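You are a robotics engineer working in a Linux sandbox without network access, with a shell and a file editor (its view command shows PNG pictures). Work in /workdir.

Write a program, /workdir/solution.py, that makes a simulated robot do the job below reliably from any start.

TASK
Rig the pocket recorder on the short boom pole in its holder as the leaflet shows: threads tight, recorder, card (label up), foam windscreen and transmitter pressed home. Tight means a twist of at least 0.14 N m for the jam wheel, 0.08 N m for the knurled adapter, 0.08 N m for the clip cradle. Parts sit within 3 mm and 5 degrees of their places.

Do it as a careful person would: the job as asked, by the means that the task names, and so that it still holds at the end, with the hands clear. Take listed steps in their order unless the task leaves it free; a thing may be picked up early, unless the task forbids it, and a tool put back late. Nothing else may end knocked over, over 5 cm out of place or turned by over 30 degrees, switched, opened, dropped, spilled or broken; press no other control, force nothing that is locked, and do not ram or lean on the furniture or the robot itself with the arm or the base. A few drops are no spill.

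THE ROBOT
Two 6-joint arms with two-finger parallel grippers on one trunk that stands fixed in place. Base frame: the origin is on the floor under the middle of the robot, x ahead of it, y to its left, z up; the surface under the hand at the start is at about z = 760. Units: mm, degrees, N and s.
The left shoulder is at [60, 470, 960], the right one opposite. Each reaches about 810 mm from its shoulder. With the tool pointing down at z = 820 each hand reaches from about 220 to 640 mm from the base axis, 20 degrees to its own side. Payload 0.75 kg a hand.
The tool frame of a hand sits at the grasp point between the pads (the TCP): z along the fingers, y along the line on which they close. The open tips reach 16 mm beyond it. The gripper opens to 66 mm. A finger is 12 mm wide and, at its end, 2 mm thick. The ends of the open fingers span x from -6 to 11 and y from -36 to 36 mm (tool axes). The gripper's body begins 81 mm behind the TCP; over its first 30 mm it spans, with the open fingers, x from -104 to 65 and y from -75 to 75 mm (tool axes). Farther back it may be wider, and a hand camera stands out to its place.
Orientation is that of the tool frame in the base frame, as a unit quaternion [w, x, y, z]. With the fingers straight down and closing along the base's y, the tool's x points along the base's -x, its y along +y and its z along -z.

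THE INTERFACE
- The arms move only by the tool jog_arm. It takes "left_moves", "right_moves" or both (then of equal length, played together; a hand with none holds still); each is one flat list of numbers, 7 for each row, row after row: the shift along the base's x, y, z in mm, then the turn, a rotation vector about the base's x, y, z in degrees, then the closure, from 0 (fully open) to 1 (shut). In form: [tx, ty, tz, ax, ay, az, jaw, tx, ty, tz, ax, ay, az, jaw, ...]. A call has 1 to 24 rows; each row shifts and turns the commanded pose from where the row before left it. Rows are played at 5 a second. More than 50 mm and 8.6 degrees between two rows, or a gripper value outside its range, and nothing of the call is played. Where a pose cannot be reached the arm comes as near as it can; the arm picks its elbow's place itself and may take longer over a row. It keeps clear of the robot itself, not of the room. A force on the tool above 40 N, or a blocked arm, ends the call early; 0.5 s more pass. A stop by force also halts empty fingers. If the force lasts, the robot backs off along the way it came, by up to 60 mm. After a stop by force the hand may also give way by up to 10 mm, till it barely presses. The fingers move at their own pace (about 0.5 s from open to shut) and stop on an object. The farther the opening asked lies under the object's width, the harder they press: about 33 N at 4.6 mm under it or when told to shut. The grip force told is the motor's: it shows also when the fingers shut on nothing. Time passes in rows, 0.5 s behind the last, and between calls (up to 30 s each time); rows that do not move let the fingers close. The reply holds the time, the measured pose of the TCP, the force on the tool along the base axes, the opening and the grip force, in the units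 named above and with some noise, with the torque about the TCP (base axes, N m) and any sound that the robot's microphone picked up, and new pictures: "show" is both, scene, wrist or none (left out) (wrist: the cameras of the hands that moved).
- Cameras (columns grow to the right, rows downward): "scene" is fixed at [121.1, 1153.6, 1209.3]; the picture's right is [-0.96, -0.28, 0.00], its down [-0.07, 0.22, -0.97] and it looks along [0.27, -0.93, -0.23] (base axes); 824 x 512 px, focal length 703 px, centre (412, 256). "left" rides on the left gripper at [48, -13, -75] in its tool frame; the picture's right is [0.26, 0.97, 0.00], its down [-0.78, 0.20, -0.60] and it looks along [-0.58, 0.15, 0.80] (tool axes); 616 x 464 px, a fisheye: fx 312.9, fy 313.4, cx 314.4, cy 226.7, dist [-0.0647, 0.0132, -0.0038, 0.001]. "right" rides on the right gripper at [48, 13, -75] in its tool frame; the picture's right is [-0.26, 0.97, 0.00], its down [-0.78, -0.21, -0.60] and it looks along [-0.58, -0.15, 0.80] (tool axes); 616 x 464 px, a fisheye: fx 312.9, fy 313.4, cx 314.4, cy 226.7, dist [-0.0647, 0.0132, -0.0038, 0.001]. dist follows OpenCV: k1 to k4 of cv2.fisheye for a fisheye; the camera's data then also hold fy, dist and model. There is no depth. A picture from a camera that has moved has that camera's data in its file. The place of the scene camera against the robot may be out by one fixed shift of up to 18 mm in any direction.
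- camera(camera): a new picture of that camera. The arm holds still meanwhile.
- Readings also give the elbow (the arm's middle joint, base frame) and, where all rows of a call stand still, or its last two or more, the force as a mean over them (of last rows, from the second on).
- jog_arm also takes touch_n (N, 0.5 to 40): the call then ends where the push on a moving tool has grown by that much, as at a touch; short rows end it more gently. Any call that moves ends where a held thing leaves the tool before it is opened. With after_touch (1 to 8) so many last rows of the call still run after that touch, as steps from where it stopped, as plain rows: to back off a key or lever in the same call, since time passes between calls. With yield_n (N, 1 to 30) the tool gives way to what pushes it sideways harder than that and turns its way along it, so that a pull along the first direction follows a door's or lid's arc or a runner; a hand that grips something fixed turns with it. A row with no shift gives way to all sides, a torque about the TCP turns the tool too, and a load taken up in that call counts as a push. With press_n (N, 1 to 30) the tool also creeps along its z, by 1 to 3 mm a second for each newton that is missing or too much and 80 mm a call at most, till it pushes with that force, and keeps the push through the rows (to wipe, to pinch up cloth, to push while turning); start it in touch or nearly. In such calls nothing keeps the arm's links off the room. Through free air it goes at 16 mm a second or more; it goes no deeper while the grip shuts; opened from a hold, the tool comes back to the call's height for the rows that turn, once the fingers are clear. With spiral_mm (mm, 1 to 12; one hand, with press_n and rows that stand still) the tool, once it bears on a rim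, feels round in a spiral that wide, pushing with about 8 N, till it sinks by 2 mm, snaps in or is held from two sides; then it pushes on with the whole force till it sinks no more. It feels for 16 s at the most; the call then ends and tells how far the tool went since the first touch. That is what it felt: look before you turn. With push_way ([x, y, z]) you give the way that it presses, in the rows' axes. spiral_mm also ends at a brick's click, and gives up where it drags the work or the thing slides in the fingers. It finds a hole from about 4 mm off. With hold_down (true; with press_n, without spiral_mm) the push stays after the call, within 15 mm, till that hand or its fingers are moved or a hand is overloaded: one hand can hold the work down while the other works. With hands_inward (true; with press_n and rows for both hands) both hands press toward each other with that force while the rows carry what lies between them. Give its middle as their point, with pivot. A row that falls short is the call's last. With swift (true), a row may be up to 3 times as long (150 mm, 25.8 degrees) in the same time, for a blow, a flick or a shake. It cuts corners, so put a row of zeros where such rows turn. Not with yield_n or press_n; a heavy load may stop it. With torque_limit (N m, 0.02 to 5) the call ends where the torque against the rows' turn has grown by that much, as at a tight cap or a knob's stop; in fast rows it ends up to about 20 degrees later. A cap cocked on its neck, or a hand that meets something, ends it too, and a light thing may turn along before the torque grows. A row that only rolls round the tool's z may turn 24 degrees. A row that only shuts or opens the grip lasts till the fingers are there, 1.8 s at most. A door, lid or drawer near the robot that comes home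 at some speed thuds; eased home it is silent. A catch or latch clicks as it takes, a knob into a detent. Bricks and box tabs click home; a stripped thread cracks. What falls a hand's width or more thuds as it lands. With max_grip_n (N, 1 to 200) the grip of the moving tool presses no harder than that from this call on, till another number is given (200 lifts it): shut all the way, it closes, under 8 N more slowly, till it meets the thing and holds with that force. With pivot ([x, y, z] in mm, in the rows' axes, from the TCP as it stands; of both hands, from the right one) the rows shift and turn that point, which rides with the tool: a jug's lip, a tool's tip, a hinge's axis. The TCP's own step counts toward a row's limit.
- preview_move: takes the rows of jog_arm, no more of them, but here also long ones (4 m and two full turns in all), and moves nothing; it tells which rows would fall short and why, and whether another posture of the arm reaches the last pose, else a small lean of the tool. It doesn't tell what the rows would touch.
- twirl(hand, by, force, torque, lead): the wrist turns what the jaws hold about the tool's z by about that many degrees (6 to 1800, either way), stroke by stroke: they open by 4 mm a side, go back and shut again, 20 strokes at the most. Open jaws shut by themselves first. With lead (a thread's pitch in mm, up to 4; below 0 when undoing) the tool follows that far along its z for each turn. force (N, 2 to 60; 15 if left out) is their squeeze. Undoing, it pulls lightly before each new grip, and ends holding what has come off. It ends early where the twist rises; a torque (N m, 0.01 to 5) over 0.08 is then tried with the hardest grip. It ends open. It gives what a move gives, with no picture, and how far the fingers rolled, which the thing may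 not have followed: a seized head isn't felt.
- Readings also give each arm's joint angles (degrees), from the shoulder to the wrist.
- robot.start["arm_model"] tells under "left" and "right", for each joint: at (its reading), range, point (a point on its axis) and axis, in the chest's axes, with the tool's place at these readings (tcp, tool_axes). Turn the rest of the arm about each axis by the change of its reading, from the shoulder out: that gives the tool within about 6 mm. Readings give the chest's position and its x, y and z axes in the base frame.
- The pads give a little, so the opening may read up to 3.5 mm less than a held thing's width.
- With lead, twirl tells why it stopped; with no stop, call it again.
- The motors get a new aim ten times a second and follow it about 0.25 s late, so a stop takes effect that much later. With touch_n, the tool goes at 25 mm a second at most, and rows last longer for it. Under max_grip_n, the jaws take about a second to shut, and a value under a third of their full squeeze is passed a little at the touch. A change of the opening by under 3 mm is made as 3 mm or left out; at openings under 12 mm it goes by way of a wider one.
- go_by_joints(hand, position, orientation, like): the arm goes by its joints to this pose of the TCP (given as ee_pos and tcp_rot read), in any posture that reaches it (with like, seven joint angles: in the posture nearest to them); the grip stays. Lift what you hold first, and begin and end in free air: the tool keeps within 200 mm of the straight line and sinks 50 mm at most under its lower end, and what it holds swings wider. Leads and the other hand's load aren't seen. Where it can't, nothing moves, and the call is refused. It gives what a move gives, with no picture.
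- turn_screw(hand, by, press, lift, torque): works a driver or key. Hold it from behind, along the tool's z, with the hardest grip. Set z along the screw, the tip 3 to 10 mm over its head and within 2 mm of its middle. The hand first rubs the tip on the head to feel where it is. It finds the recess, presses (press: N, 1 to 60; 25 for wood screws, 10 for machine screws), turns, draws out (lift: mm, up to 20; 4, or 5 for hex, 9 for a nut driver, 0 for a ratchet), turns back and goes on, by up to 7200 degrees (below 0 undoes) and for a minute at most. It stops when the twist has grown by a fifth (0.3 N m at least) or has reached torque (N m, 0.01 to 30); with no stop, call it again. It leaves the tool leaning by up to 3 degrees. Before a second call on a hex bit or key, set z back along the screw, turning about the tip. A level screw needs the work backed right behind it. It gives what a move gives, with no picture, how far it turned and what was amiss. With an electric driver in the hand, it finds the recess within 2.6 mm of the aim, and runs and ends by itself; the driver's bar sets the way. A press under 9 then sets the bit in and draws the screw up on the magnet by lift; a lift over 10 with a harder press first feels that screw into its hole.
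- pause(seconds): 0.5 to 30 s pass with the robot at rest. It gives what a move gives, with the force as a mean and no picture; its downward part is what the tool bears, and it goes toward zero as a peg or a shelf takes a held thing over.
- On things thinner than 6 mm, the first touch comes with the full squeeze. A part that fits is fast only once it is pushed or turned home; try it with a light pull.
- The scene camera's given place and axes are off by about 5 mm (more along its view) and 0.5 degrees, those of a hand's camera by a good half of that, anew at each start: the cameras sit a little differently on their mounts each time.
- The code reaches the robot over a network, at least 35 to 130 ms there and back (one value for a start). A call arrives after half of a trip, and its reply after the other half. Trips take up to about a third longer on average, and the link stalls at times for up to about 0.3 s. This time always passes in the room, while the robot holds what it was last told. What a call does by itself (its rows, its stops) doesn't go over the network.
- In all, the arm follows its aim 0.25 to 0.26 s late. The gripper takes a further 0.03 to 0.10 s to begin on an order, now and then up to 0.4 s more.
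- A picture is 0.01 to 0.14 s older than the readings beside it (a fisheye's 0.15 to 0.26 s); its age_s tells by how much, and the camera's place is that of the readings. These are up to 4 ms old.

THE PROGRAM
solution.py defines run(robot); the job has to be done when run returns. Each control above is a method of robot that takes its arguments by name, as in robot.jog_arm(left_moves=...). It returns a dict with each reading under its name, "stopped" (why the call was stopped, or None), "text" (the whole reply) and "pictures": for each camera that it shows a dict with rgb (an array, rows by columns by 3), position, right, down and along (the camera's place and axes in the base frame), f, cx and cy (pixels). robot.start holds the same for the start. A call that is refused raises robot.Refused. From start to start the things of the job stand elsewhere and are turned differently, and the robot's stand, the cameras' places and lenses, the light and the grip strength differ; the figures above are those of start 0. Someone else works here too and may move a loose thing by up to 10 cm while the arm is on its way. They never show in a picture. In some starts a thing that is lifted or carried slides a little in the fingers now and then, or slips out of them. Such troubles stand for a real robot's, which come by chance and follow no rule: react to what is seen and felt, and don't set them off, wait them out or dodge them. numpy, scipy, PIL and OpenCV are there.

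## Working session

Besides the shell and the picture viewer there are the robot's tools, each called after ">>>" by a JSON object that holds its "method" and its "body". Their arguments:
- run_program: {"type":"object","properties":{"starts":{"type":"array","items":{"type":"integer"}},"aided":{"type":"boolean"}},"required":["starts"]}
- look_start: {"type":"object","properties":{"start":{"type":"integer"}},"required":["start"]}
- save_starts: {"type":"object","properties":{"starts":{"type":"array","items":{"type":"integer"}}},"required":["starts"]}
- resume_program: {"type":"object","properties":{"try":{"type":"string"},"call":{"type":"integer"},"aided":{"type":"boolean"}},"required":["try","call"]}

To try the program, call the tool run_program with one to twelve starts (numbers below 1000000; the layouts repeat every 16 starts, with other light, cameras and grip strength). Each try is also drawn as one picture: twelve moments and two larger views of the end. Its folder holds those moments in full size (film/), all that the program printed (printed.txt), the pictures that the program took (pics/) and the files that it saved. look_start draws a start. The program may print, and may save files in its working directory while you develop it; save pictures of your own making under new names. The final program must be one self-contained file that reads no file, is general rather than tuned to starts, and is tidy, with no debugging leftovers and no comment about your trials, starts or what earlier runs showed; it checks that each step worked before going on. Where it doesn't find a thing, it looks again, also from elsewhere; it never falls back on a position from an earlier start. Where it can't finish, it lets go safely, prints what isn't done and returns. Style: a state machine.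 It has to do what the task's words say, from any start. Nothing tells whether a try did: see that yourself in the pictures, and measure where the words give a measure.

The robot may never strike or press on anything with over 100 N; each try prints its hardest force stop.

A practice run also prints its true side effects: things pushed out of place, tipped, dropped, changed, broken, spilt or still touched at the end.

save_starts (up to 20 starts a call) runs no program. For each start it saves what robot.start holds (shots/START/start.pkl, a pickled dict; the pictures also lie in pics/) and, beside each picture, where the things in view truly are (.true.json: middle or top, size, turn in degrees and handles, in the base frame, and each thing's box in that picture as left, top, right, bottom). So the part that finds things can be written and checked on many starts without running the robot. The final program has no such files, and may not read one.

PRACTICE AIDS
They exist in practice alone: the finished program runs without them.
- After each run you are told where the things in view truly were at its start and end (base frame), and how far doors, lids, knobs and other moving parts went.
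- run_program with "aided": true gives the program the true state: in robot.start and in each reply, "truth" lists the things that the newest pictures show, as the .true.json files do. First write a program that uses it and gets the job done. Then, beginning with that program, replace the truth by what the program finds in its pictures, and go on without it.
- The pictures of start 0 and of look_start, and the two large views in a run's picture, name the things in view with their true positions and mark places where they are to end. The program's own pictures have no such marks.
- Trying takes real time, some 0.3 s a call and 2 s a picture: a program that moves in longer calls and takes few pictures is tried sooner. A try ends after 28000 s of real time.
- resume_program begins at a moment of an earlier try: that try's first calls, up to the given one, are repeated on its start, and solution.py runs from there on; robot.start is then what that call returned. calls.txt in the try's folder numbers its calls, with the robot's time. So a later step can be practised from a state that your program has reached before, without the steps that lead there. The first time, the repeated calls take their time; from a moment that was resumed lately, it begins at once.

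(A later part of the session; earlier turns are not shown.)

```bash
cd /workdir; cat src/10_geometry.py src/20_board.py
```

```text
"""Rig the pocket recorder on the short boom pole.

All planning is done in the frame of the work board (origin in the middle of its top, x away from the robot, z up).
The board's printed grid tells where a hand camera truly is; parts are found by fitting their outlines.
Units are mm, degrees, N and s.
"""
import math

import cv2
import numpy as np
from scipy.spatial import ConvexHull
from scipy.spatial.transform import Rotation

# ----------------------------------------------------------------------------------------------------------------------
# Geometry
# ----------------------------------------------------------------------------------------------------------------------
EX, EY, EZ = np.eye(3)


class Trouble(Exception):
    """A step did not work; it may be tried again."""


def norm(v):
    return np.linalg.norm(v, axis=-1)


def unit(v):
    v = np.asarray(v, float)
    return v / (norm(v)[..., None] + 1e-12)


def wrap(degrees):
    return (np.asarray(degrees) + 180.0) % 360.0 - 180.0


def turn(vector):
    """Rotation matrix of a rotation vector in degrees."""
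    return cv2.Rodrigues(np.radians(np.asarray(vector, float)))[0]


def turn_of(matrix):
    """Rotation vector in degrees of a rotation matrix."""
    return np.degrees(Rotation.from_matrix(matrix).as_rotvec())


def about(axis, degrees):
    """Rotation matrices about coordinate axis 0, 1 or 2, for one angle or an array of angles."""
    angle = np.radians(np.asarray(degrees, float))
    i, j = (axis + 1) % 3, (axis + 2) % 3
    out = np.zeros(angle.shape + (3, 3))
    out[..., axis, axis] = 1.0
    out[..., i, i] = out[..., j, j] = np.cos(angle)
    out[..., j, i] = np.sin(angle)
    out[..., i, j] = -np.sin(angle)
    return out


def pose(position=(0.0, 0.0, 0.0), rotation=None):
    """Homogeneous matrices from positions and rotations."""
    position = np.asarray(position, float)
    rotation = np.eye(3) if rotation is None else np.asarray(rotation, float)
    out = np.zeros(np.broadcast_shapes(position.shape[:-1], rotation.shape[:-2]) + (4, 4))
    out[..., :3, :3] = rotation
    out[..., :3, 3] = position
    out[..., 3, 3] = 1.0
    return out


def inverse(frame):
    back = np.swapaxes(frame[..., :3, :3], -1, -2)
    return pose(-(back @ frame[..., :3, 3:])[..., 0], back)


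def apply(frame, points):
    return np.asarray(points, float) @ np.swapaxes(frame[..., :3, :3], -1, -2) + (
        frame[:3, 3] if frame.ndim == 2 else frame[..., None, :3, 3])


def shifted(frame, shift):
    return pose(shift) @ frame


def nudged(frame, step):
    """A frame moved by six numbers (shift and rotation vector) given in its own axes."""
    return frame @ pose(step[:3], turn(step[3:]))


def step_to(frame, other):
    """The six numbers that nudge one frame into another."""
    local = inverse(frame) @ other
    return np.r_[local[:3, 3], turn_of(local[:3, :3])]


def swung(frame, centre, vector):
    """A frame turned about a point by a rotation vector."""
    return pose(centre, turn(vector)) @ pose(-np.asarray(centre, float)) @ frame


def flat(x, y, z, yaw):
    return pose((x, y, z), about(2, yaw))


def yaw_of(frame):
    return math.degrees(math.atan2(frame[1, 0], frame[0, 0]))


def tilt_of(frame):
    return math.degrees(math.acos(np.clip(frame[2, 2], -1.0, 1.0)))


def between(first, second, share):
    step = step_to(first, second)
    return nudged(first, step * share)


def jacobian(function, x, delta=0.01):
    value = function(x)
    return value, np.stack([(function(x + delta * e) - value) / delta for e in np.eye(len(x))], axis=-1)


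class Kinematics:
    """Closed-form model of one arm. Both arms use the joint signs of an arm whose roll axes point outward."""
    JOINTS = [0, 1, 3, 4, 5, 6]

    def __init__(self, model, chest):
        at = np.array(model["at"])[self.JOINTS]
        points = np.array(model["point"])[self.JOINTS] + np.array(chest)
        axes = np.array(model["axis"])[self.JOINTS]
        self.sign = np.ones(6)
        self.sign[0] = np.sign(axes[0, 2])
        self.sign[3] = np.sign(axes[3] @ (points[4] - points[2]))
        self.sign[5] = np.sign(axes[5] @ np.array(model["tool_axes"][2]))
        self.limits = np.sort(np.array(model["range"])[self.JOINTS] * self.sign[:, None], axis=1)
        self.shoulder = points[1]
        upper = points[2] - points[1]
        self.upper, self.fore = norm(upper), norm(points[4] - points[2])
        self.tool = norm(np.array(model["tcp"]) + np.array(chest) - points[4])
        heading = math.radians(at[0] * self.sign[0])
        ahead = upper[0] * math.cos(heading) + upper[1] * math.sin(heading)
        self.crank = math.degrees(math.atan2(ahead, upper[2])) - at[1]

    def elbow_and_wrist(self, q):
        waist = about(2, q[..., 0])
        elbow = self.shoulder + self.upper * (waist @ about(1, q[..., 1] + self.crank))[..., 2]
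        forearm = waist @ about(1, q[..., 1] + q[..., 2])
        return elbow, elbow + self.fore * forearm[..., 2], forearm

    def forward(self, q):
        _, wrist, forearm = self.elbow_and_wrist(q)
        rotation = forearm @ about(2, q[..., 3]) @ about(1, q[..., 4]) @ about(2, q[..., 5])
        return pose(wrist + self.tool * rotation[..., 2], rotation)

    def backward(self, frame):
        """Joint angles for tool frames, always with the wrist bent the same way. Beyond reach the arm is stretched."""
        rotation = frame[..., :3, :3]
        reach = frame[..., :3, 3] - self.tool * rotation[..., 2] - self.shoulder
        cosine = (norm(reach) ** 2 - self.upper ** 2 - self.fore ** 2) / (2 * self.upper * self.fore)
        bend = np.arccos(np.clip(cosine, -1.0, 1.0))
        waist = np.degrees(np.arctan2(reach[..., 1], reach[..., 0]))
        lift = np.degrees(np.arctan2(norm(reach[..., :2]), reach[..., 2])
                          - np.arctan2(self.fore * np.sin(bend), self.upper + self.fore * np.cos(bend))) - self.crank
        elbow = np.degrees(bend) + self.crank
        rest = np.swapaxes(about(2, waist) @ about(1, lift + elbow), -1, -2) @ rotation
        roll = np.degrees(np.arctan2(rest[..., 1, 2], rest[..., 0, 2]))
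        pitch = np.degrees(np.arccos(np.clip(rest[..., 2, 2], -1.0, 1.0)))
        spin = np.degrees(np.arctan2(rest[..., 2, 1], -rest[..., 2, 0]))
        return np.stack([waist, lift, elbow, roll, pitch, spin], axis=-1)

    def slack(self, q):
        """Degrees to the nearest joint limit; elbow and wrist count from bends that still steer well."""
        margin = np.minimum(q - self.limits[:, 0], self.limits[:, 1] - q).min(axis=-1)
        return np.minimum(margin, np.minimum(q[..., 2] - self.crank - 16.0, q[..., 4] - 10.0))

    def read(self, reply, side):
        """Joint angles from all the rounded readings of a reply."""
        coarse = np.array(reply[side + "_joint angles"])[self.JOINTS] * self.sign
        w, x, y, z = reply[side + "_tcp_rot"]
        told = pose(reply[side + "_ee_pos"], Rotation.from_quat([x, y, z, w]).as_matrix())
        weight = np.array([10.0, 10.0, 10.0, 15.0, 15.0, 15.0])
        error, slope = jacobian(lambda q: step_to(told, self.forward(q)) * weight, coarse)
        return coarse - np.linalg.solve(slope.T @ slope + 20.0 ** 2 * np.eye(6), slope.T @ error)


# ----------------------------------------------------------------------------------------------------------------------
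# Pictures, and the board as a measuring target
# ----------------------------------------------------------------------------------------------------------------------
BOARD_LEVEL = 771.0
BOARD_GREEN = np.array([140.0, 180.0, 148.0])
BOARD_HALF = np.array([145.0, 400.0])
GRID_PITCH = np.array([19.814, 20.0])
GRID_LINES = [GRID_PITCH[0] * np.arange(-6.5, 7.0),
              GRID_PITCH[1] * np.arange(-19.0, 20.0) + np.resize([0.16, -0.31, 0.0, 0.31, -0.16], 39)]


class Picture:
    """A picture with its lens; `frame` is the camera's pose over the board once that is known."""

    def __init__(self, data):
        self.rgb = np.asarray(data["rgb"])
        self.soft = cv2.GaussianBlur(self.rgb.astype(np.float32), (0, 0), 0.8) + 2.0
        self.focal = np.array([data["f"], data.get("fy", data["f"])], float)
        self.centre = np.array([data["cx"], data["cy"]], float)
        self.dist = np.array(data["dist"], float) if "dist" in data else None
        self.frame = np.eye(4)
        self.located = False
        self.hidden = np.zeros(self.rgb.shape[:2], np.uint8)

    def bulge(self, angle):
        square = angle * angle
        return 1 + square * (self.dist[0] + square * (self.dist[1] + square * (self.dist[2] + square * self.dist[3])))

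    def pixels_of_local(self, points):
        if self.dist is None:
            return points[..., :2] / np.maximum(points[..., 2:], 1.0) * self.focal + self.centre
        radius = norm(points[..., :2]) + 1e-9
        angle = np.minimum(np.arctan2(radius, points[..., 2]), 1.6)
        return points[..., :2] * (angle * self.bulge(angle) / radius)[..., None] * self.focal + self.centre

    def pixels(self, points):
        return self.pixels_of_local((np.asarray(points, float) - self.frame[:3, 3]) @ self.frame[:3, :3])

    def local_rays(self, pixels):
        offset = (np.asarray(pixels, float) - self.centre) / self.focal
        if self.dist is None:
            return unit(np.concatenate([offset, np.ones_like(offset[..., :1])], axis=-1))
        radius = norm(offset) + 1e-9
        angle = radius
        for _ in range(6):
            angle = radius / self.bulge(angle)
        return np.concatenate([offset * (np.sin(angle) / radius)[..., None], np.cos(angle)[..., None]], axis=-1)

    def rays(self, pixels):
        return self.local_rays(pixels) @ self.frame[:3, :3].T

    def on_level(self, pixels, height):
        rays = self.rays(pixels)
        return self.frame[:3, 3] + rays * ((height - self.frame[2, 3]) / np.minimum(rays[..., 2:], -1e-3))

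    def sample(self, image, pixels, how=cv2.INTER_LINEAR):
        pixels = np.asarray(pixels, np.float32)
        rows = pixels.reshape(pixels.shape[0], -1, 2)
        out = cv2.remap(image, rows[..., 0], rows[..., 1], how, borderMode=cv2.BORDER_REPLICATE)
        return out.reshape(pixels.shape[:-1] + image.shape[2:])

    def shows(self, pixels):
        """Which pixels lie well inside the picture and are not covered by the fingers."""
        height, width = self.hidden.shape
        inside = (pixels.min(axis=-1) > 2) & (pixels[..., 0] < width - 3) & (pixels[..., 1] < height - 3)
        inside &= norm(pixels - self.centre) < 1.0 * self.focal[0]
        return inside & (self.sample(self.hidden, pixels, cv2.INTER_NEAREST) == 0)


def is_green(colour):
    red, green, blue = np.moveaxis(colour, -1, 0)
    return (green > 1.06 * red) & (green > 1.06 * blue) & (green > 55) & (blue > 0.45 * green)


def is_wood(colour):
    red, green, blue = np.moveaxis(colour, -1, 0)
    return (red > 1.15 * green) & (green > 1.15 * blue) & (red > 45)


def find_board(start):
    """Rough place of the board in the base frame: the rectangle that best covers the green in the first pictures."""
    cell, low = 10.0, np.array([0.0, -1000.0])
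    votes = np.zeros((100, 200), np.float32)
    for data in start["pictures"].values():
        picture = Picture(data)
        picture.frame = pose(np.array(data["position"]) - BOARD_LEVEL * EZ,
                             np.column_stack([data["right"], data["down"], data["along"]]))
        spots = np.stack(np.meshgrid(*(np.arange(n) + 0.5 for n in votes.shape), indexing="ij"), axis=-1) * cell + low
        local = apply(inverse(picture.frame), np.c_[spots.reshape(-1, 2), np.zeros(votes.size)])
        pixels = picture.pixels_of_local(local)
        colour = picture.sample(picture.soft, pixels)
        good = picture.shows(pixels) & (local[:, 2] > 0) & (picture.frame[2, 3] > 0.3 * norm(local))
        votes += (good * (1.0 * is_green(colour) - 1.0 * is_wood(colour))).reshape(votes.shape)
    size = (2 * BOARD_HALF / cell).astype(int) | 1
    score = cv2.boxFilter(votes, -1, (int(size[1]), int(size[0])), normalize=False, borderType=cv2.BORDER_CONSTANT)
    best = np.argwhere(score >= score.max() - 2.0).mean(axis=0)
    return np.r_[(best + 0.5) * cell + low, BOARD_LEVEL]


def grid_points(picture):
    """Sub-pixel points on the bright lines of the green board, with the lines' directions."""
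    board = cv2.morphologyEx(is_green(picture.soft).astype(np.uint8), cv2.MORPH_CLOSE, np.ones((7, 7), np.uint8))
    board = cv2.erode(board & (picture.hidden == 0), np.ones((9, 9), np.uint8))
    light = np.log(cv2.GaussianBlur(picture.soft.mean(axis=2), (0, 0), 1.0) + 6.0)
    dy, dx = np.gradient(light)
    dxy, dxx = np.gradient(dx)
    dyy = np.gradient(dy, axis=0)
    spread = np.hypot((dxx - dyy) / 2, dxy)
    across, along = (dxx + dyy) / 2 - spread, (dxx + dyy) / 2 + spread
    rows, columns = np.nonzero((board > 0) & (across < -0.005) & (np.abs(along) < -0.35 * across))
    at = (rows, columns)
    angle = 0.5 * np.arctan2(2 * dxy[at], dxx[at] - dyy[at])
    normal = np.stack([-np.sin(angle), np.cos(angle)], axis=1)
    offset = -normal * ((dx[at] * normal[:, 0] + dy[at] * normal[:, 1]) / across[at])[:, None]
    keep = np.abs(offset).max(axis=1) <= 0.55
    return (np.stack([columns, rows], axis=1) + offset)[keep], np.stack([np.cos(angle), np.sin(angle)], axis=1)[keep]


class GridFit:
    """The pose of a camera from the grid in its picture, starting from a rough guess."""

    def __init__(self, picture, guess):
        self.picture, self.guess = picture, guess
        self.points, directions = grid_points(picture)
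        self.rays = picture.local_rays(self.points)
        self.planes = unit(np.cross(self.rays, picture.local_rays(self.points + 0.5 * directions)))
        self.frame = guess.copy()
        self.axis = np.zeros(len(self.points), int)
        self.usable = np.zeros(len(self.points), bool)
        self.information = np.zeros((6, 6))
        self.support = 0

    def orient(self, rough):
        """Turn the camera until the lines run along the board's axes."""
        rotation = self.frame[:3, :3]
        for scale in (0.15, 0.1, 0.07, 0.05, 0.04, 0.04) if rough else (0.05,):
            planes = self.planes @ rotation.T
            along = (np.abs(planes[:, 1]) < np.abs(planes[:, 0])).astype(int)
            error = planes[np.arange(len(planes)), along]
            self.axis, self.usable = 1 - along, np.abs(error) < 0.15
            if rough:
                slope = np.cross(planes, np.eye(3)[along])
                weighted = slope / (1 + (error[:, None] / scale) ** 2) ** 2
                step = np.linalg.solve(weighted.T @ slope + 0.5 * np.eye(3), -weighted.T @ error)
                rotation = cv2.Rodrigues(step)[0] @ rotation
        self.frame = pose(self.frame[:3, 3], rotation)

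    def place(self, span):
        """Height from the size of the cells; position from their phase, in the cell nearest to the guess."""
        rays = self.rays @ self.frame[:3, :3].T
        steep = self.usable & (rays[:, 2] < -0.4)
        heights = self.frame[2, 3] + np.arange(-span, span, 0.25)
        waves = [np.exp(2j * np.pi * np.outer(heights, (rays[:, a] / -rays[:, 2])[steep & (self.axis == a)][::3])
                        / GRID_PITCH[a]).sum(axis=1) for a in (0, 1)]
        best = np.argmax(np.abs(waves[0]) + np.abs(waves[1]))
        self.frame[2, 3] = heights[best]
        for a in (0, 1):
            position = GRID_LINES[a][7] - np.angle(waves[a][best]) / (2 * np.pi) * GRID_PITCH[a]
            self.frame[a, 3] = position + GRID_PITCH[a] * round((self.frame[a, 3] - position) / GRID_PITCH[a])

    def choose_cell(self, cells):
        """Shift by whole cells until the green ends where the board does."""
        rows, columns = np.mgrid[4:self.picture.rgb.shape[0]:4, 4:self.picture.rgb.shape[1]:4]
        pixels = np.stack([columns.ravel(), rows.ravel()], axis=1).astype(float)
        rays = self.picture.local_rays(pixels) @ self.frame[:3, :3].T
        keep = self.picture.shows(pixels) & (rays[:, 2] < -0.35)
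        colour = self.picture.soft[rows.ravel(), columns.ravel()][keep]
        spots = (self.frame[:3, 3] - rays * (self.frame[2, 3] / rays[:, 2:]))[keep, :2]
        green, wood = spots[is_green(colour)], spots[is_wood(colour)]
        scores = []
        shifts = [np.array([i, j]) * GRID_PITCH for i in range(-cells, cells + 1) for j in range(-cells, cells + 1)]
        for shift in shifts:
            beyond = (np.abs(green + shift) > BOARD_HALF + 3).any(axis=1).sum()
            within = (np.abs(wood + shift) < BOARD_HALF - 3).all(axis=1).sum()
            scores.append(beyond + within)
        order = np.argsort(scores)
        self.frame[:2, 3] += shifts[order[0]]
        return scores[order[1]] - scores[order[0]]

    def polish(self, scales, trust):
        """Least squares on the distance of each point to its line; `trust` holds the guess's spread in mm and degrees."""
        count = np.arange(len(self.rays))
        prior = np.diag(np.repeat(1.0 / np.array(trust) ** 2, 3))
        for scale in scales:
            position, rotation = self.frame[:3, 3], self.frame[:3, :3]
            rays = self.rays @ rotation.T
            spots = position - rays * (position[2] / np.minimum(rays[:, 2:], -1e-3))
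            good = self.usable & (rays[:, 2] < -0.2) & (np.abs(spots[:, :2]) < BOARD_HALF - 11).all(axis=1)
            line = np.zeros(len(rays))
            for a in (0, 1):
                mine = self.axis == a
                line[mine] = GRID_LINES[a][np.abs(spots[mine, a, None] - GRID_LINES[a]).argmin(axis=1)]
            normal = np.eye(3)[self.axis] * position[2]
            normal[:, 2] = line - position[self.axis]
            length = norm(normal)
            normal /= length[:, None]
            slope = np.zeros((len(rays), 6))
            slope[count, self.axis] = -rays[:, 2] / length
            slope[:, 2] = rays[count, self.axis] / length
            slope[:, 3:] = np.radians(np.cross(rays, normal))
            slope *= self.picture.focal[0]
            error = (normal * rays).sum(axis=1) * self.picture.focal[0]
            weight = 0.3 * good / (1 + (error / scale) ** 2) ** 2
            self.information = (slope * weight[:, None]).T @ slope
            pull = (slope * weight[:, None]).T @ error
            away = np.r_[position - self.guess[:3, 3], turn_of(rotation @ self.guess[:3, :3].T)]
            step = np.linalg.solve(self.information + prior, -pull - prior @ away)
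            self.frame = pose(position + step[:3], turn(step[3:]) @ rotation)
            near = good & (np.abs(error) < 0.8)
            counts = [int((near & (self.axis == a)).sum()) for a in (0, 1)]
            shares = [counts[a] / max(1, (good & (self.axis == a)).sum()) for a in (0, 1)]
            self.support = min(counts) if min(shares) > 0.6 else 0
        return self.support

    def solve(self, cells=0):
        """True if the grid fixed the pose. With `cells`, the guess may be out by so many cells."""
        if len(self.points) < 150:
            return False
        if not cells:
            self.orient(False)
            if self.polish((4, 3, 2, 1.2, 0.8, 0.6, 0.6), (3.0, 1.0)) >= 60:
                return True
            self.frame = self.guess.copy()
        self.orient(True)
        self.place(25.0 if cells else 10.0)
        if cells:
            if self.choose_cell(cells) < 15:
                return False
            self.guess = self.frame.copy()
        return self.polish((3, 2, 1.2, 0.8, 0.6, 0.6), (10.0, 5.0)) >= 150
```

```bash
cd /workdir; cat src/30_calibration.py src/40_shapes.py
```

```text
# ----------------------------------------------------------------------------------------------------------------------
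# Calibration: from joint readings to the true places of tool and camera
# ----------------------------------------------------------------------------------------------------------------------
def nominal_mount(side):
    mirror = 1.0 if side == "right" else -1.0
    along = unit([-0.58, -0.153 * mirror, 0.80])
    right = unit([-0.255 * mirror, 0.967, 0.0])
    right = unit(right - along * (right @ along))
    return pose((48.4, 12.7 * mirror, -75.0), np.column_stack([right, np.cross(along, right), along]))


def small_steps(first, second):
    """Shift and small turn from one frame to another in the outer axes, for arrays of frames."""
    change = second[..., :3, :3] @ np.swapaxes(first[..., :3, :3], -1, -2)
    skew = np.stack([change[..., 2, 1] - change[..., 1, 2], change[..., 0, 2] - change[..., 2, 0],
                     change[..., 1, 0] - change[..., 0, 1]], axis=-1)
    return np.concatenate([second[..., :3, 3] - first[..., :3, 3], np.degrees(skew / 2)], axis=-1)


def gravity_levers(q):
    """How far upper arm, forearm and hand reach out level, as shares of their lengths."""
    upper, fore, roll, pitch = np.radians([q[..., 1] + 11.0, q[..., 1] + q[..., 2], q[..., 3], q[..., 4]])
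    hand = np.sin(fore) * np.cos(roll) * np.cos(pitch) + np.cos(fore) * np.sin(pitch)
    return np.sin(upper), np.sin(fore), hand


class Calibration:
    """Terms: place of the board (3), joint offsets (6), sag under gravity (3), seat of the camera on the tool (6)."""
    SPREAD = np.array([30.0, 30.0, 10.0] + [2.0] * 6 + [0.3] * 3 + [4.0] * 3 + [0.5] * 3)
    SCATTER = np.array([0.4] * 3 + [0.08] * 3)

    def __init__(self, kinematics, side, board):
        self.kinematics, self.nominal = kinematics, nominal_mount(side)
        self.expected = np.r_[board, np.zeros(15)]
        self.terms = self.expected.copy()
        self.sightings, self.seats = [], []
        self.mount = self.nominal
        self.latest = None

    def bend(self, q, terms):
        upper, fore, hand = gravity_levers(q)
        none = np.zeros_like(upper)
        return terms[3:9] + np.stack([none, terms[9] * (upper + 0.6 * fore), terms[10] * fore, none,
                                      terms[11] * hand, none], axis=-1)

    def modelled(self, q, terms):
        return pose(-terms[:3]) @ self.kinematics.forward(q + self.bend(q, terms))

    def remainder(self, q):
        """What the model missed in the latest picture, fading with the change of posture."""
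        if self.latest is None:
            return np.eye(4)
        then, place, step = self.latest
        step = step * math.exp(-(norm(q - then) / 25.0) ** 2)
        return pose(place + step[:3], turn(step[3:])) @ pose(-place)

    def tool(self, q):
        return self.remainder(q) @ self.modelled(q, self.terms)

    def joints(self, frames):
        """The readings at which the tool truly has these frames (without the remainder)."""
        q = self.kinematics.backward(shifted(frames, self.terms[:3]))
        return q - self.bend(q, self.terms)

    def add_sighting(self, q, camera, information):
        spread = np.linalg.inv(information + 1e-3 * np.eye(6))
        self.sightings.append((q, camera, np.linalg.cholesky(np.linalg.inv(spread + np.diag(self.SCATTER ** 2))).T))
        self.refit()
        modelled = self.modelled(q, self.terms) @ self.mount
        missed = small_steps(modelled, camera)
        share = np.diag(self.SCATTER ** 2) @ np.linalg.inv(spread + np.diag(self.SCATTER ** 2))
        self.latest = q, modelled[:3, 3], share @ missed

    def add_seat(self, mount, information):
        spread = np.linalg.inv(information + 1e-3 * np.eye(6)) + np.diag((self.SCATTER * [1, 1, 1, 3, 3, 3]) ** 2)
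        self.seats.append((mount, np.linalg.cholesky(np.linalg.inv(spread)).T))
        self.refit()

    def seated(self, terms):
        return pose(self.nominal[:3, 3] + terms[12:15], turn(terms[15:]) @ self.nominal[:3, :3])

    def misfits(self, terms):
        mount = self.seated(terms)
        rows = [white @ small_steps(seen, mount) for seen, white in self.seats]
        if self.sightings:
            q, seen, white = (np.array(column) for column in zip(*self.sightings))
            rows += list((white @ small_steps(seen, self.modelled(q, terms) @ mount)[..., None])[..., 0])
        return np.array(rows)

    def refit(self):
        for _ in range(3):
            error, slope = jacobian(self.misfits, self.terms)
            weight = 1.0 / (1.0 + (norm(error) / 6.0) ** 2) if len(self.sightings) > 3 else np.ones(len(error))
            weighted = (slope * weight[:, None, None]).reshape(-1, len(self.terms))
            prior = 1.0 / self.SPREAD ** 2
            self.terms = self.terms - np.linalg.solve(
                weighted.T @ slope.reshape(weighted.shape) + np.diag(prior),
                weighted.T @ error.ravel() + prior * (self.terms - self.expected))
        self.mount = self.seated(self.terms)
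# ----------------------------------------------------------------------------------------------------------------------
# Shapes of the parts, as convex pieces and flat marks
# ----------------------------------------------------------------------------------------------------------------------
def corners(x, y, z):
    return np.array([(a, b, c) for a in x for b in y for c in z], float)


def rounded(x, y, z, radius):
    """Points on a box with rounded edges."""
    ways = unit(corners((0, 1, 2.4), (0, 1, 2.4), (0, 1, 2.4))[1:])
    low, high = np.array([x, y, z], float).T
    signs = corners((-1, 1), (-1, 1), (-1, 1))
    centres = (low + high) / 2 + signs * ((high - low) / 2 - radius)
    return np.unique((centres[:, None] + radius * signs[:, None] * ways).reshape(-1, 3).round(3), axis=0)


def ring(radius, centre, axis=2, count=32):
    angle = np.linspace(0, 2 * np.pi, count, endpoint=False)
    circle = np.stack([np.cos(angle), np.sin(angle), 0 * angle], axis=1)
    return radius * np.roll(circle, (axis + 1) % 3, axis=1) + centre


def lathe(*profile):
    """Points of a body of revolution about z, from (radius, height) pairs."""
    return np.vstack([ring(radius, (0, 0, height)) for radius, height in profile])


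class Piece:
    """A convex solid, or with `facing` a flat mark that shows from one side. `tint` names its colour."""

    def __init__(self, points, tint, facing=None):
        self.points, self.tint, self.facing = np.asarray(points, float), tint, facing
        self.centre = self.points.mean(axis=0)
        if facing is None:
            hull = ConvexHull(self.points)
            self.points = self.points[hull.vertices]
            self.planes = np.unique(hull.equations.round(4), axis=0)

    def outline(self, eye):
        """The corners of the outline as seen from a point, counter-clockwise."""
        view = unit(self.centre - eye)
        if self.facing is not None and view @ self.facing > -0.2:
            return self.points[:0]
        side = unit(np.cross(view, EX if abs(view[0]) < 0.8 else EY))
        local = (self.points - eye) @ np.column_stack([side, np.cross(view, side), view])
        spots = local[:, :2] / np.maximum(local[:, 2:], 1.0)
        return self.points[cv2.convexHull((1000 * spots).astype(np.float32), returnPoints=False)[:, 0]]

    def covers(self, eye, points, margin):
        """Which points lie within or behind this solid, grown by a margin."""
        start = self.planes[:, :3] @ eye + self.planes[:, 3] - margin
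        rate = (points - eye) @ self.planes[:, :3].T
        with np.errstate(divide="ignore", invalid="ignore"):
            crossing = -start / rate
        enter = np.where(rate < 0, crossing, 0.0).max(axis=1)
        leave = np.where(rate > 0, crossing, 1.0).min(axis=1)
        return enter < np.minimum(leave, 1.0)


def mirrored(points):
    points = np.array(points, float)
    return np.vstack([points, points * (-1, 1, 1)])


def slab(outline, low, high):
    return np.array([(x, y, z) for x, y in outline for z in (low, high)], float)


WHEEL_HEIGHT, ADAPTER_BODY, ADAPTER_HEIGHT = 9.2, 16.8, 23.6
STUD_SHOULDER, STUD_TOP = 85.7, 101.2
CRADLE_FLOOR = 19.5
SLOT = np.array([26.0, 23.5, 16.5])
JACK = np.array([0.0, -55.0, 17.9])

SHAPES = {
    # Origin on the board, below the stud.
    "stud": [Piece(lathe((4.8, STUD_SHOULDER), (4.8, STUD_TOP)), "any"),
             Piece(lathe((8.5, 56.4), (8.5, STUD_SHOULDER - 0.7), (7.8, STUD_SHOULDER)), "any"),
             Piece(ring(4.7, (0, 0, STUD_TOP)), "any", EZ),
             Piece(rounded((-10.5, 10.5), (-13.7, 13.7), (28.4, 56.4), 3.5), "dark")],
    # Origin in the middle of the lower face.
    "wheel": [Piece(lathe((22.9, 0), (23.95, 1), (23.95, WHEEL_HEIGHT - 1), (22.9, WHEEL_HEIGHT)), "red"),
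              Piece(ring(4.9, (0, 0, WHEEL_HEIGHT)), "any", EZ), Piece(ring(4.9, (0, 0, 0)), "any", -EZ)],
    # Origin in the mouth of the bore, z toward the screw.
    "adapter": [Piece(lathe((8.5, 0), (9.1, 0.6), (9.1, ADAPTER_BODY - 0.6), (8.5, ADAPTER_BODY)), "brass"),
                Piece(lathe((3.0, ADAPTER_BODY), (3.0, ADAPTER_HEIGHT)), "steel"),
                Piece(ring(4.8, (0, 0, 0)), "dark", -EZ)],
    # Origin in the mouth of the threaded boss, y toward the nose.
    "cradle": [Piece(mirrored(slab([(29.2, -49.6), (29.2, -16), (16.5, 42), (15.2, 44.3), (12.3, 45.5)],
                                   CRADLE_FLOOR - 3.5, CRADLE_FLOOR)), "dark"),
               Piece(corners((27.2, 29.2), (-49.6, -16), (CRADLE_FLOOR - 3.5, 38.5)), "dark"),
               Piece(corners((-27.2, -29.2), (-49.6, -16), (CRADLE_FLOOR - 3.5, 38.5)), "dark"),
               Piece(corners((-29.2, 29.2), (-49.6, -47.4), (CRADLE_FLOOR - 3.5, CRADLE_FLOOR + 4)), "dark"),
               Piece(lathe((10, 0), (10, CRADLE_FLOOR - 3)), "dark")],
    # Origin in the middle of the underside, y toward the microphones.
    "recorder": [Piece(rounded((-26, 26), (-55.1, 55.1), (0, 30.2), 3.9), "pale"),
                 Piece(corners((-19.5, 19.5), (55, 59.5), (4, 26)), "dark"),
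                 Piece(corners((-20.9, 20.9), (13.6, 41.3), (30.4,)), "dark", EZ),
                 Piece(corners((-18.3, 18.3), (16.2, 38.8), (30.5,)), "bright", EZ),
                 Piece(ring(6.5, (0, -3.75, 30.5)), "red", EZ)]
    + [Piece(ring(4.1, (x, -21.85, 30.5)), "dark", EZ) for x in (-14.05, 0, 14.05)]
    + [Piece(ring(2.1, JACK - 0.2 * EY, axis=1), "dark", -EY)],
    # Origin in the middle of the leading edge, which goes in along -z; the label faces +y.
    "card": [Piece(corners((-12, 12), (-1.05, 1.05), (0, 32)), "brass")],
    # Origin in the middle of the mouth, which goes on along -z.
    "foam": [Piece(np.maximum(rounded((-29.2, 29.2), (-21.3, 21.3), (-3, 46.5), 12), (-99, -99, 0)), "pale"),
             Piece(corners((-20.5, 20.5), (-12, 12), (-0.1,)), "dark", -EZ)],
    # Origin at the tip of the plug, which goes in along -z.
    "transmitter": [Piece(rounded((-10, 10), (-8.1, 8.1), (13.8, 53.9), 2.3), "blue"),
                    Piece(lathe((0.8, 0), (1.6, 1.5), (1.6, 13.8)), "steel")],
}
FINGER = [np.array([(-0.8, 0, 14.8), (8.8, 0, 14.8), (-0.8, 1.8, 14.8), (8.8, 1.8, 14.8), (-27.2, 7.5, -57.6),
                    (21, 5, -37), (19.2, 25, -37), (-27.2, 26, -57.6)]),
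          np.vstack([ring(8.3, (19.6, y, -49.8), axis=1, count=12) for y in (5.7, 26.5)]),
          corners((-27, 24), (6, 30), (-56, -81))]


def finger_pieces(gap):
    return [Piece((points + (0, gap / 2, 0)) * (1, side, 1), "dark") for points in FINGER for side in (-1, 1)]
```

```bash
cd /workdir; cat src/45_fitting.py src/50_room.py src/55_hand.py
```

```text
# ----------------------------------------------------------------------------------------------------------------------
# Fitting shapes to pictures
# ----------------------------------------------------------------------------------------------------------------------
def step_up(value, low, high):
    return np.clip((value - low) / (high - low), 0.0, 1.0)


def tint_share(colour, tint):
    """How well colours (scaled so that the board has its usual green) match a tint, from 0 to 1."""
    red, green, blue = np.moveaxis(np.log(colour + 4.0), -1, 0)
    grey = (1 - step_up(green - np.maximum(red, blue), 0.07, 0.16)) * (1 - step_up(np.abs(red - blue), 0.25, 0.45))
    if tint == "red":
        return step_up(red - green, 0.15, 0.4) * step_up(blue - green, -0.5, -0.25)
    if tint == "brass":
        return step_up(green - blue, 0.33, 0.6) * step_up(green - red, -0.45, -0.3)
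    if tint == "blue":
        return step_up(blue - red, 0.25, 0.5) * step_up(blue - green, 0.0, 0.15)
    if tint == "pale":
        return 0.3 * step_up(green, 3.2, 3.8) + 0.7 * grey * step_up(green, 3.6, 4.2)
    if tint == "steel":
        return 0.3 + 0.7 * grey
    if tint == "dark":
        return np.maximum(1 - step_up(green, 4.0, 5.0), 0.6 * grey * (1 - step_up(green, 5.0, 5.3)))
    if tint == "bright":
        return step_up(green, 4.0, 5.0)
    return np.ones_like(red)


def dense(corners_, spacing):
    """Points along a closed polygon and the directions there."""
    sides = np.roll(corners_, -1, axis=0) - corners_
    ends = np.cumsum(norm(sides))
    places = (np.arange(max(8, int(ends[-1] / spacing))) + 0.5)
    places *= ends[-1] / len(places)
    index = np.searchsorted(ends, places)
    ways = unit(sides[index])
    return corners_[index] + sides[index] - ways * (ends[index] - places)[:, None], ways


def paint(picture, pieces, frame, grow=0):
    """Mask of the pixels that solid pieces cover."""
    mask = np.zeros(picture.hidden.shape, np.uint8)
    eye = apply(inverse(frame), picture.frame[:3, 3])
    for piece in pieces:
        if piece.facing is None:
            outline = piece.outline(eye)
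            sides = np.roll(outline, -1, axis=0) - outline
            points = (outline[:, None] + sides[:, None] * np.linspace(0, 1, 6, endpoint=False)[:, None]).reshape(-1, 3)
            cv2.fillPoly(mask, [picture.pixels(apply(frame, points)).round().astype(np.int32)], 1)
    return cv2.dilate(mask, np.ones((2 * grow + 1, 2 * grow + 1), np.uint8))


class Edges:
    """The visible outline of a shape in one picture, and the edges that the picture shows near it."""

    def __init__(self, picture, pieces, frame, reach, covers=()):
        eye = apply(inverse(frame), picture.frame[:3, 3])
        points, ways, owners = [np.zeros((0, 3))], [np.zeros((0, 3))], [np.zeros(0, int)]
        for index, piece in enumerate(pieces):
            outline = piece.outline(eye)
            if len(outline) < 3:
                continue
            spots, along = dense(outline, 3.0 * norm(piece.centre - eye) / picture.focal[0])
            free = np.ones(len(spots), bool)
            for other in pieces:
                if other is not piece and other.facing is None:
                    free &= ~other.covers(eye, spots, -0.3)
            points.append(spots[free])
            ways.append(along[free])
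            owners.append(np.full(free.sum(), index))
        points, ways, owners = np.vstack(points), np.vstack(ways), np.concatenate(owners)
        self.whole = len(points)
        self.picture, self.count = picture, 0
        if not self.whole:
            return
        world = apply(frame, points)
        pixels = picture.pixels(world)
        free = picture.shows(pixels) & (world[:, 2] > -0.5)
        for others, place in covers:
            back = inverse(place)
            for other in others:
                if other.facing is None:
                    free &= ~other.covers(apply(back, picture.frame[:3, 3]), apply(back, world), 0.5)
        self.points, self.owners, self.pixels = points[free], owners[free], pixels[free]
        self.count = int(free.sum())
        if not self.count:
            return
        tangent = unit(picture.pixels(apply(frame, self.points + 0.1 * ways[free])) - self.pixels)
        self.normals = np.stack([tangent[:, 1], -tangent[:, 0]], axis=1)
        self.search(pieces, tangent, reach)

    def search(self, pieces, tangent, reach):
        steps = np.arange(-reach - 2.0, reach + 2.01, 0.5)
        line = self.pixels[:, None] + steps[:, None] * self.normals[:, None]
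        colour = sum(self.picture.sample(self.picture.soft, line + k * tangent[:, None]) for k in (-1, 0, 1)) / 3
        share = np.ones(colour.shape[:2])
        plain = np.zeros(self.count, bool)
        for index in np.unique(self.owners):
            mine = self.owners == index
            share[mine] = tint_share(colour[mine], pieces[index].tint)
            plain[mine] = pieces[index].tint == "any"
        level = np.sqrt(colour)
        change = norm(level[:, 5:-3] - level[:, 3:-5])
        inside, outside = share[:, :-8], share[:, 8:]
        fitting = np.where(plain[:, None], 1.0, inside * (1.0 - 0.75 * outside))
        peak = np.zeros(change.shape, bool)
        peak[:, 1:-1] = (change[:, 1:-1] >= change[:, :-2]) & (change[:, 1:-1] > change[:, 2:])
        strength = peak * np.minimum(np.sqrt(change / 1.2), 1.3) * step_up(change, 0.1, 0.3) * fitting
        strength *= self.picture.sample(self.picture.hidden, line[:, 4:-4], cv2.INTER_NEAREST) == 0
        best = np.clip((strength * np.exp(-(steps[4:-4] / reach) ** 2)).argmax(axis=1), 1, change.shape[1] - 2)
        rows = np.arange(self.count)
        before, here, after = (change[rows, best + k] for k in (-1, 0, 1))
        self.offset = steps[4:-4][best] + 0.25 * np.clip((before - after) / (before - 2 * here + after - 1e-6), -1, 1)
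        self.strength = np.minimum(strength[rows, best], 1.0)

    def slopes(self, frame):
        """Pixels that each point moves outward for a shift (mm) or turn (degrees) in the shape's own axes."""
        moves = np.concatenate([np.broadcast_to(np.eye(3), (self.count, 3, 3)),
                                np.radians(np.cross(np.eye(3), self.points[:, None]))], axis=1)
        pixels = self.picture.pixels(apply(frame, self.points[:, None] + 0.05 * moves))
        return ((pixels - self.pixels[:, None]) * self.normals[:, None]).sum(axis=2) / 0.05


class Fit:
    """A shape's pose from one or more pictures. `spread` is the 6 x 6 covariance of the guess in the shape's axes."""

    def __init__(self, pictures, pieces, guess, spread, reaches=(10, 7, 5, 3, 2, 2), covers=()):
        self.frame, self.spread, self.quality, self.seen = guess, spread, 0.0, 0.0
        prior = np.linalg.inv(spread)
        for reach in reaches:
            views = [Edges(picture, pieces, self.frame, reach, covers) for picture in pictures]
            views = [view for view in views if view.count >= 8]
            if not views:
                self.quality = self.seen = 0.0
                return
            slope = np.vstack([view.slopes(self.frame) for view in views])
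            offset = np.concatenate([view.offset for view in views])
            strength = np.concatenate([view.strength for view in views])
            away, step = step_to(guess, self.frame), np.zeros(6)
            for scale in (0.8 * reach, 0.5 * reach, 0.35 * reach, 0.35 * reach):
                weight = strength / (1 + ((offset - slope @ step) / scale) ** 2) ** 2 / (0.35 * reach + 0.3) ** 2
                information = (slope * weight[:, None]).T @ slope + prior
                step = np.linalg.solve(information, (slope * weight[:, None]).T @ offset - prior @ away)
            self.frame, self.spread = nudged(self.frame, step), np.linalg.inv(information)
            self.quality = float(np.mean(np.minimum(2 * strength, 1.0) * np.exp(-(offset - slope @ step) ** 2)))
            self.seen = max(view.count / view.whole for view in views)
            self.count = len(offset)


def loose(shift, turning):
    """Covariance from spreads along and about a shape's axes."""
    return np.diag(np.r_[np.broadcast_to(shift, 3), np.broadcast_to(turning, 3)].astype(float) ** 2)


def loose_in_world(frame, shift, turning):
    """The same from spreads along and about the board's axes."""
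    both = np.kron(np.eye(2), frame[:3, :3])
    return both.T @ loose(shift, turning) @ both
# ----------------------------------------------------------------------------------------------------------------------
# What the arms must keep clear of
# ----------------------------------------------------------------------------------------------------------------------
BOUNDS = {"wheel": [((-24, 24), (-10, 10), (0, 9.5)), ((-10, 10), (-24, 24), (0, 9.5)), ((-19, 19), (-19, 19), (0, 9.5))],
          "adapter": [((-9, 9), (-9, 9), (0, 24))],
          "cradle": [((-29.5, 29.5), (-50, -16), (16, 39)), ((-26, 26), (-16, 15), (0, 20)),
                     ((-20, 20), (15, 46), (16, 20))],
          "recorder": [((-26, 26), (-55, 55), (0, 31)), ((-21, 21), (55, 82), (3, 27))],
          "card": [((-12, 12), (-1, 1), (0, 32))],
          "foam": [((-29, 29), (-21, 21), (0, 47))],
          "transmitter": [((-10, 10), (-8, 8), (14, 54)), ((-2, 2), (-2, 2), (0, 14))]}
HOLDER = [((-55, 55), (-54, 300), (0, 9)), ((-22, 22), (-14, 372), (0, 63)), ((-9, 9), (-9, 9), (0, STUD_TOP))]
CARD_BLOCK = ((-19, 19), (-8, 8), (-2, 14))


def boxes_at(frame, spans):
    """Boxes as (frame of the middle, half sizes)."""
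    return [(frame @ pose(np.mean(span, axis=1)), np.ptp(span, axis=1) / 2.0) for span in spans]


def surroundings(board):
    """Table, the things behind the board with the leaning leaflet, and the robot's own stand."""
    return (boxes_at(np.eye(4), [((-2000, 2000), (-2000, 2000), (-200, 0)), ((142, 900), (-2000, 2000), (0, 108))])
            + boxes_at(pose((150, 0, 0), about(1, 18)), [((0, 400), (30, 600), (0, 290))])
            + boxes_at(pose(-board), [((-300, 190), (-700, 700), (0, 790)), ((-60, 170), (-580, -360), (0, 900)),
                                      ((-60, 170), (360, 580), (0, 900))]))


def hand_balls(gap):
    """Balls (x, y, z, radius) in the tool frame that enclose fingers, body and cameras."""
    half = gap / 2
    fingers = [(0.3, half + 1, 14.5, 1.2), (7.7, half + 1, 14.5, 1.2), (-1, half + 3, 7, 2.7), (8, half + 3, 7, 2.7),
               (-2, half + 5, -1, 4.2), (8, half + 5, -1, 4.2), (-5, half + 8, -14, 6.5), (9, half + 8, -14, 6.5),
               (-10, half + 13, -32, 10), (10, half + 13, -32, 10), (-16, half + 17, -56, 13), (17, half + 16, -52, 13),
               (0, 58, -98, 22), (0, 25, -98, 24), (48, 12, -86, 19)]
    body = [(45, 0, -112, 24), (-82, 0, -104, 25), (-85, 0, -130, 30), (-45, 0, -115, 30), (0, 0, -140, 42),
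            (0, 0, -200, 45)]
    return np.array(fingers + [(x, -y, z, r) for x, y, z, r in fingers] + body)


def load_balls(name, seat):
    """Small balls along the edges of a held part, in the tool frame."""
    points = np.vstack([corners(*((low, (low + high) / 2, high) for low, high in span)) for span in BOUNDS[name]])
    return np.c_[apply(seat, points), np.zeros(len(points))]


def clearance(points, radii, boxes):
    """Least gap between sets of balls (... x n x 3) and boxes."""
    least = np.full(points.shape[:-2], 1e3)
    for frame, half in boxes:
        beyond = np.abs((points - frame[:3, 3]) @ frame[:3, :3]) - half
        gap = norm(np.maximum(beyond, 0.0)) + np.minimum(beyond.max(axis=-1), 0.0) - radii
        least = np.minimum(least, gap.min(axis=-1))
    return least


def room_for(frames, balls, boxes):
    return clearance(apply(frames, balls[:, :3]), balls[:, 3], boxes)
# ----------------------------------------------------------------------------------------------------------------------
# One arm with its gripper and camera
# ----------------------------------------------------------------------------------------------------------------------
OPEN = 66.0


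def sag(q):
    """How far the command must lie from a posture to hold it against gravity."""
    upper, fore, _ = gravity_levers(q)
    none = np.zeros_like(upper)
    return np.stack([none, -0.95 * upper - 0.58 * fore, -0.55 * fore, none, none, none], axis=-1)


def row_between(first, second):
    return np.r_[second[:3, 3] - first[:3, 3], turn_of(second[:3, :3] @ first[:3, :3].T)]


class Hand:
    """Friction gives each joint a dead band round its command; every move takes that band up ahead of the joint."""
    PLAY = np.array([0.25, 0.65, 0.52, 0.23, 0.12, 0.28])
    JUMPINESS = 0.2

    def __init__(self, robot, side, board):
        self.robot, self.side = robot, side
        self.kinematics = Kinematics(robot.start["arm_model"][side], robot.start["chest position"])
        self.calibration = Calibration(self.kinematics, side, board)
        self.read(robot.start)
        self.aim = self.q + sag(self.q)
        self.jaw = OPEN
        self.squeeze = 200.0
        self.gain = np.ones(3, np.float32)
        self.load, self.seat = None, np.eye(4)

    def read(self, reply):
        self.q = self.kinematics.read(reply, self.side)
        self.gap = reply[self.side + "_finger_gap"]
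        self.force = np.array(reply[self.side + "_ft_force"])
        self.moment = np.array(reply[self.side + "_moment"])
        self.stopped, self.text = reply.get("stopped"), reply.get("text", "")

    @property
    def tool(self):
        return self.calibration.tool(self.q)

    def joints(self, frames):
        """Readings for tool frames near the present posture, with what the latest picture showed."""
        return self.calibration.joints(inverse(self.calibration.remainder(self.q)) @ frames)

    def send(self, aims, jaws, **options):
        """Play commanded postures, one to a row (more where a row would be too long). True if all were played."""
        steps, last = [], self.aim
        for aim, jaw in zip(aims, jaws):
            row = row_between(*self.kinematics.forward(np.array([last, aim])))
            count = int(max(norm(row[:3]) / 44.0, norm(row[3:]) / 8.0, np.abs(aim - last).max() / 14.0)) + 1
            steps += [(last + (aim - last) * (k + 1) / count, jaw) for k in range(count)]
            last = aim
        for first in range(0, len(steps), 24):
            part = steps[first:first + 24]
            postures = np.array([self.aim] + [aim for aim, _ in part])
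            frames = self.kinematics.forward(postures)
            rows = [np.r_[row_between(a, b), np.clip(1.0 - jaw / OPEN, 0.0, 1.0)]
                    for a, b, (_, jaw) in zip(frames, frames[1:], part)]
            reply = self.robot.jog_arm(**{self.side + "_moves": [float(x) for x in np.ravel(rows)]}, **options)
            self.read(reply)
            self.aim, self.jaw = part[-1]
            if self.stopped or "as far as the arm can" in self.text:
                self.aim = self.q.copy()
                return False
        self.reply = reply
        return True

    def follow(self, path, jaw=None, free=True, rest=0, **options):
        """Pass through postures, one to a row. In `free` air the outcome corrects what is known of the command."""
        jaw = self.jaw if jaw is None else jaw
        path = np.vstack([self.q, path])
        ways, anchor, way = [], self.q, np.zeros(6)
        for q in path[1:]:
            moving = np.abs(q - anchor) > 0.1
            way, anchor = np.where(moving, np.sign(q - anchor), way), np.where(moving, q, anchor)
            ways.append(way)
        aims = list(path[1:] + sag(path[1:]) + np.array(ways) * self.PLAY)
        aims = [self.q + sag(self.q) + 0.7 * ways[0] * self.PLAY] + aims + aims[-1:] * rest
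        done = self.send(aims, [jaw] * len(aims), **options)
        if done and free:
            offset = self.aim - self.q - sag(self.q)
            went = way * (self.q - path[0]) > 0.15
            lash = np.where(went | (np.ptp(path, axis=0) > 2.0), way * self.PLAY, np.clip(offset, -self.PLAY, self.PLAY))
            self.aim = self.aim + 0.7 * (lash - offset)
        return done

    def line(self, goal, step=10.0, angle=4.0):
        """Postures along the straight way of the tool to a frame."""
        start = self.tool
        change = step_to(start, goal)
        count = int(max(norm(change[:3]) / step, norm(change[3:]) / angle)) + 1
        return self.joints(np.array([nudged(start, change * (k + 1) / count) for k in range(count)]))

    def slide(self, goal, step=10.0, **options):
        path = self.line(goal, step)
        if self.kinematics.slack(path).min() < -8.0:
            raise Trouble("out of reach")
        return self.follow(path, **options)

    def miss(self, goal, point):
        return small_steps(self.tool @ pose(point), goal @ pose(point))

    def settle(self, goal, point=np.zeros(3), way=EZ, across=0.8, along=1.5, angle=1.5, tries=6):
        """Bring a point of the tool to its place within the tolerances across and along a way, by few joints."""
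        metric = np.eye(6) / angle
        metric[:3, :3] = np.outer(way, way) / along + (np.eye(3) - np.outer(way, way)) / across
        for _ in range(tries):
            error = metric @ self.miss(goal, point)
            if norm(error) < 1.2:
                return True
            here = self.tool @ pose(point)
            slope = metric @ jacobian(lambda q: small_steps(here, self.calibration.tool(q) @ pose(point)), self.q)[1]
            choices = []
            for used in corners((0, 1), (0, 1), (0, 1)):
                part = slope * np.r_[used, 1, 1, 1]
                step = np.linalg.solve(part.T @ part + 0.05 * np.eye(6), part.T @ error)
                choices.append((norm(error - part @ step) ** 2 + (norm(part.T[:3]) ** 2).sum() * self.JUMPINESS ** 2 / 2,
                                step))
            if not self.follow([self.q + min(choices, key=lambda choice: choice[0])[1]], rest=1):
                return False
        return norm(metric @ self.miss(goal, point)) < 2.0

    def wait(self, rows=1, **options):
        return self.send([self.aim] * rows, [self.jaw] * rows, **options)

    def grip(self, jaw, squeeze=200.0):
        """Work the fingers and wait until they stand."""
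        self.jaw = jaw
        options = {} if squeeze == self.squeeze else {"max_grip_n": squeeze}
        self.squeeze = squeeze
        for _ in range(4):
            before = self.gap
            self.wait(2, **options)
            if abs(self.gap - jaw) < 1.0 or abs(self.gap - before) < 0.4:
                break

    def look(self, cells=0):
        """A picture with the camera's true pose: from the grid where it shows, else from the joints."""
        self.wait(2)
        picture = Picture(self.robot.camera(camera=self.side)["pictures"][self.side])
        picture.frame = self.tool @ self.calibration.mount
        picture.fingers = picture.hidden = paint(picture, finger_pieces(self.gap), self.tool, 14 if cells else 3)
        if self.load:
            picture.hidden = picture.hidden | paint(picture, SHAPES[self.load], self.tool @ self.seat, 8)
        green = is_green(picture.soft) & (picture.hidden == 0)
        if green.sum() > 8000:
            self.gain = (BOARD_GREEN / np.median(picture.soft[green], axis=0)).astype(np.float32)
        grid = GridFit(picture, picture.frame)
        if grid.solve(cells):
            doubt = 1.0 + 2.0 * (len(self.calibration.sightings) < 6)
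            away = small_steps(picture.frame, grid.frame)
            if cells or (norm(away[:3]) < 5.0 * doubt and norm(away[3:]) < 1.5 * doubt):
                self.calibration.add_sighting(self.q, grid.frame, grid.information)
                picture.frame, picture.located = self.tool @ self.calibration.mount, True
                if grid.support > 400:
                    picture.frame = grid.frame
        picture.soft = picture.soft * self.gain
        picture.hidden = picture.fingers
        picture.tool = picture.frame @ inverse(self.calibration.mount)
        return picture

    def find_fingers(self, picture):
        """Learn from the edges of the open fingers how the camera sits on the tool."""
        masked, picture.hidden = picture.hidden, np.zeros_like(picture.hidden)
        camera = inverse(self.calibration.mount)
        fingers = [Piece(apply(camera, piece.points), "dark") for piece in finger_pieces(self.gap)[:2]]
        fit = Fit([picture], fingers, picture.frame, loose(4.0, 0.5), (24, 16, 10, 6, 4, 3, 2, 2))
        picture.hidden = masked
        if fit.quality > 0.3:
            mount = inverse(fit.frame @ camera) @ picture.frame
            axes = np.kron(np.eye(2), mount[:3, :3])
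            self.calibration.add_seat(mount, axes @ np.linalg.inv(fit.spread) @ axes.T)
        return fit
```

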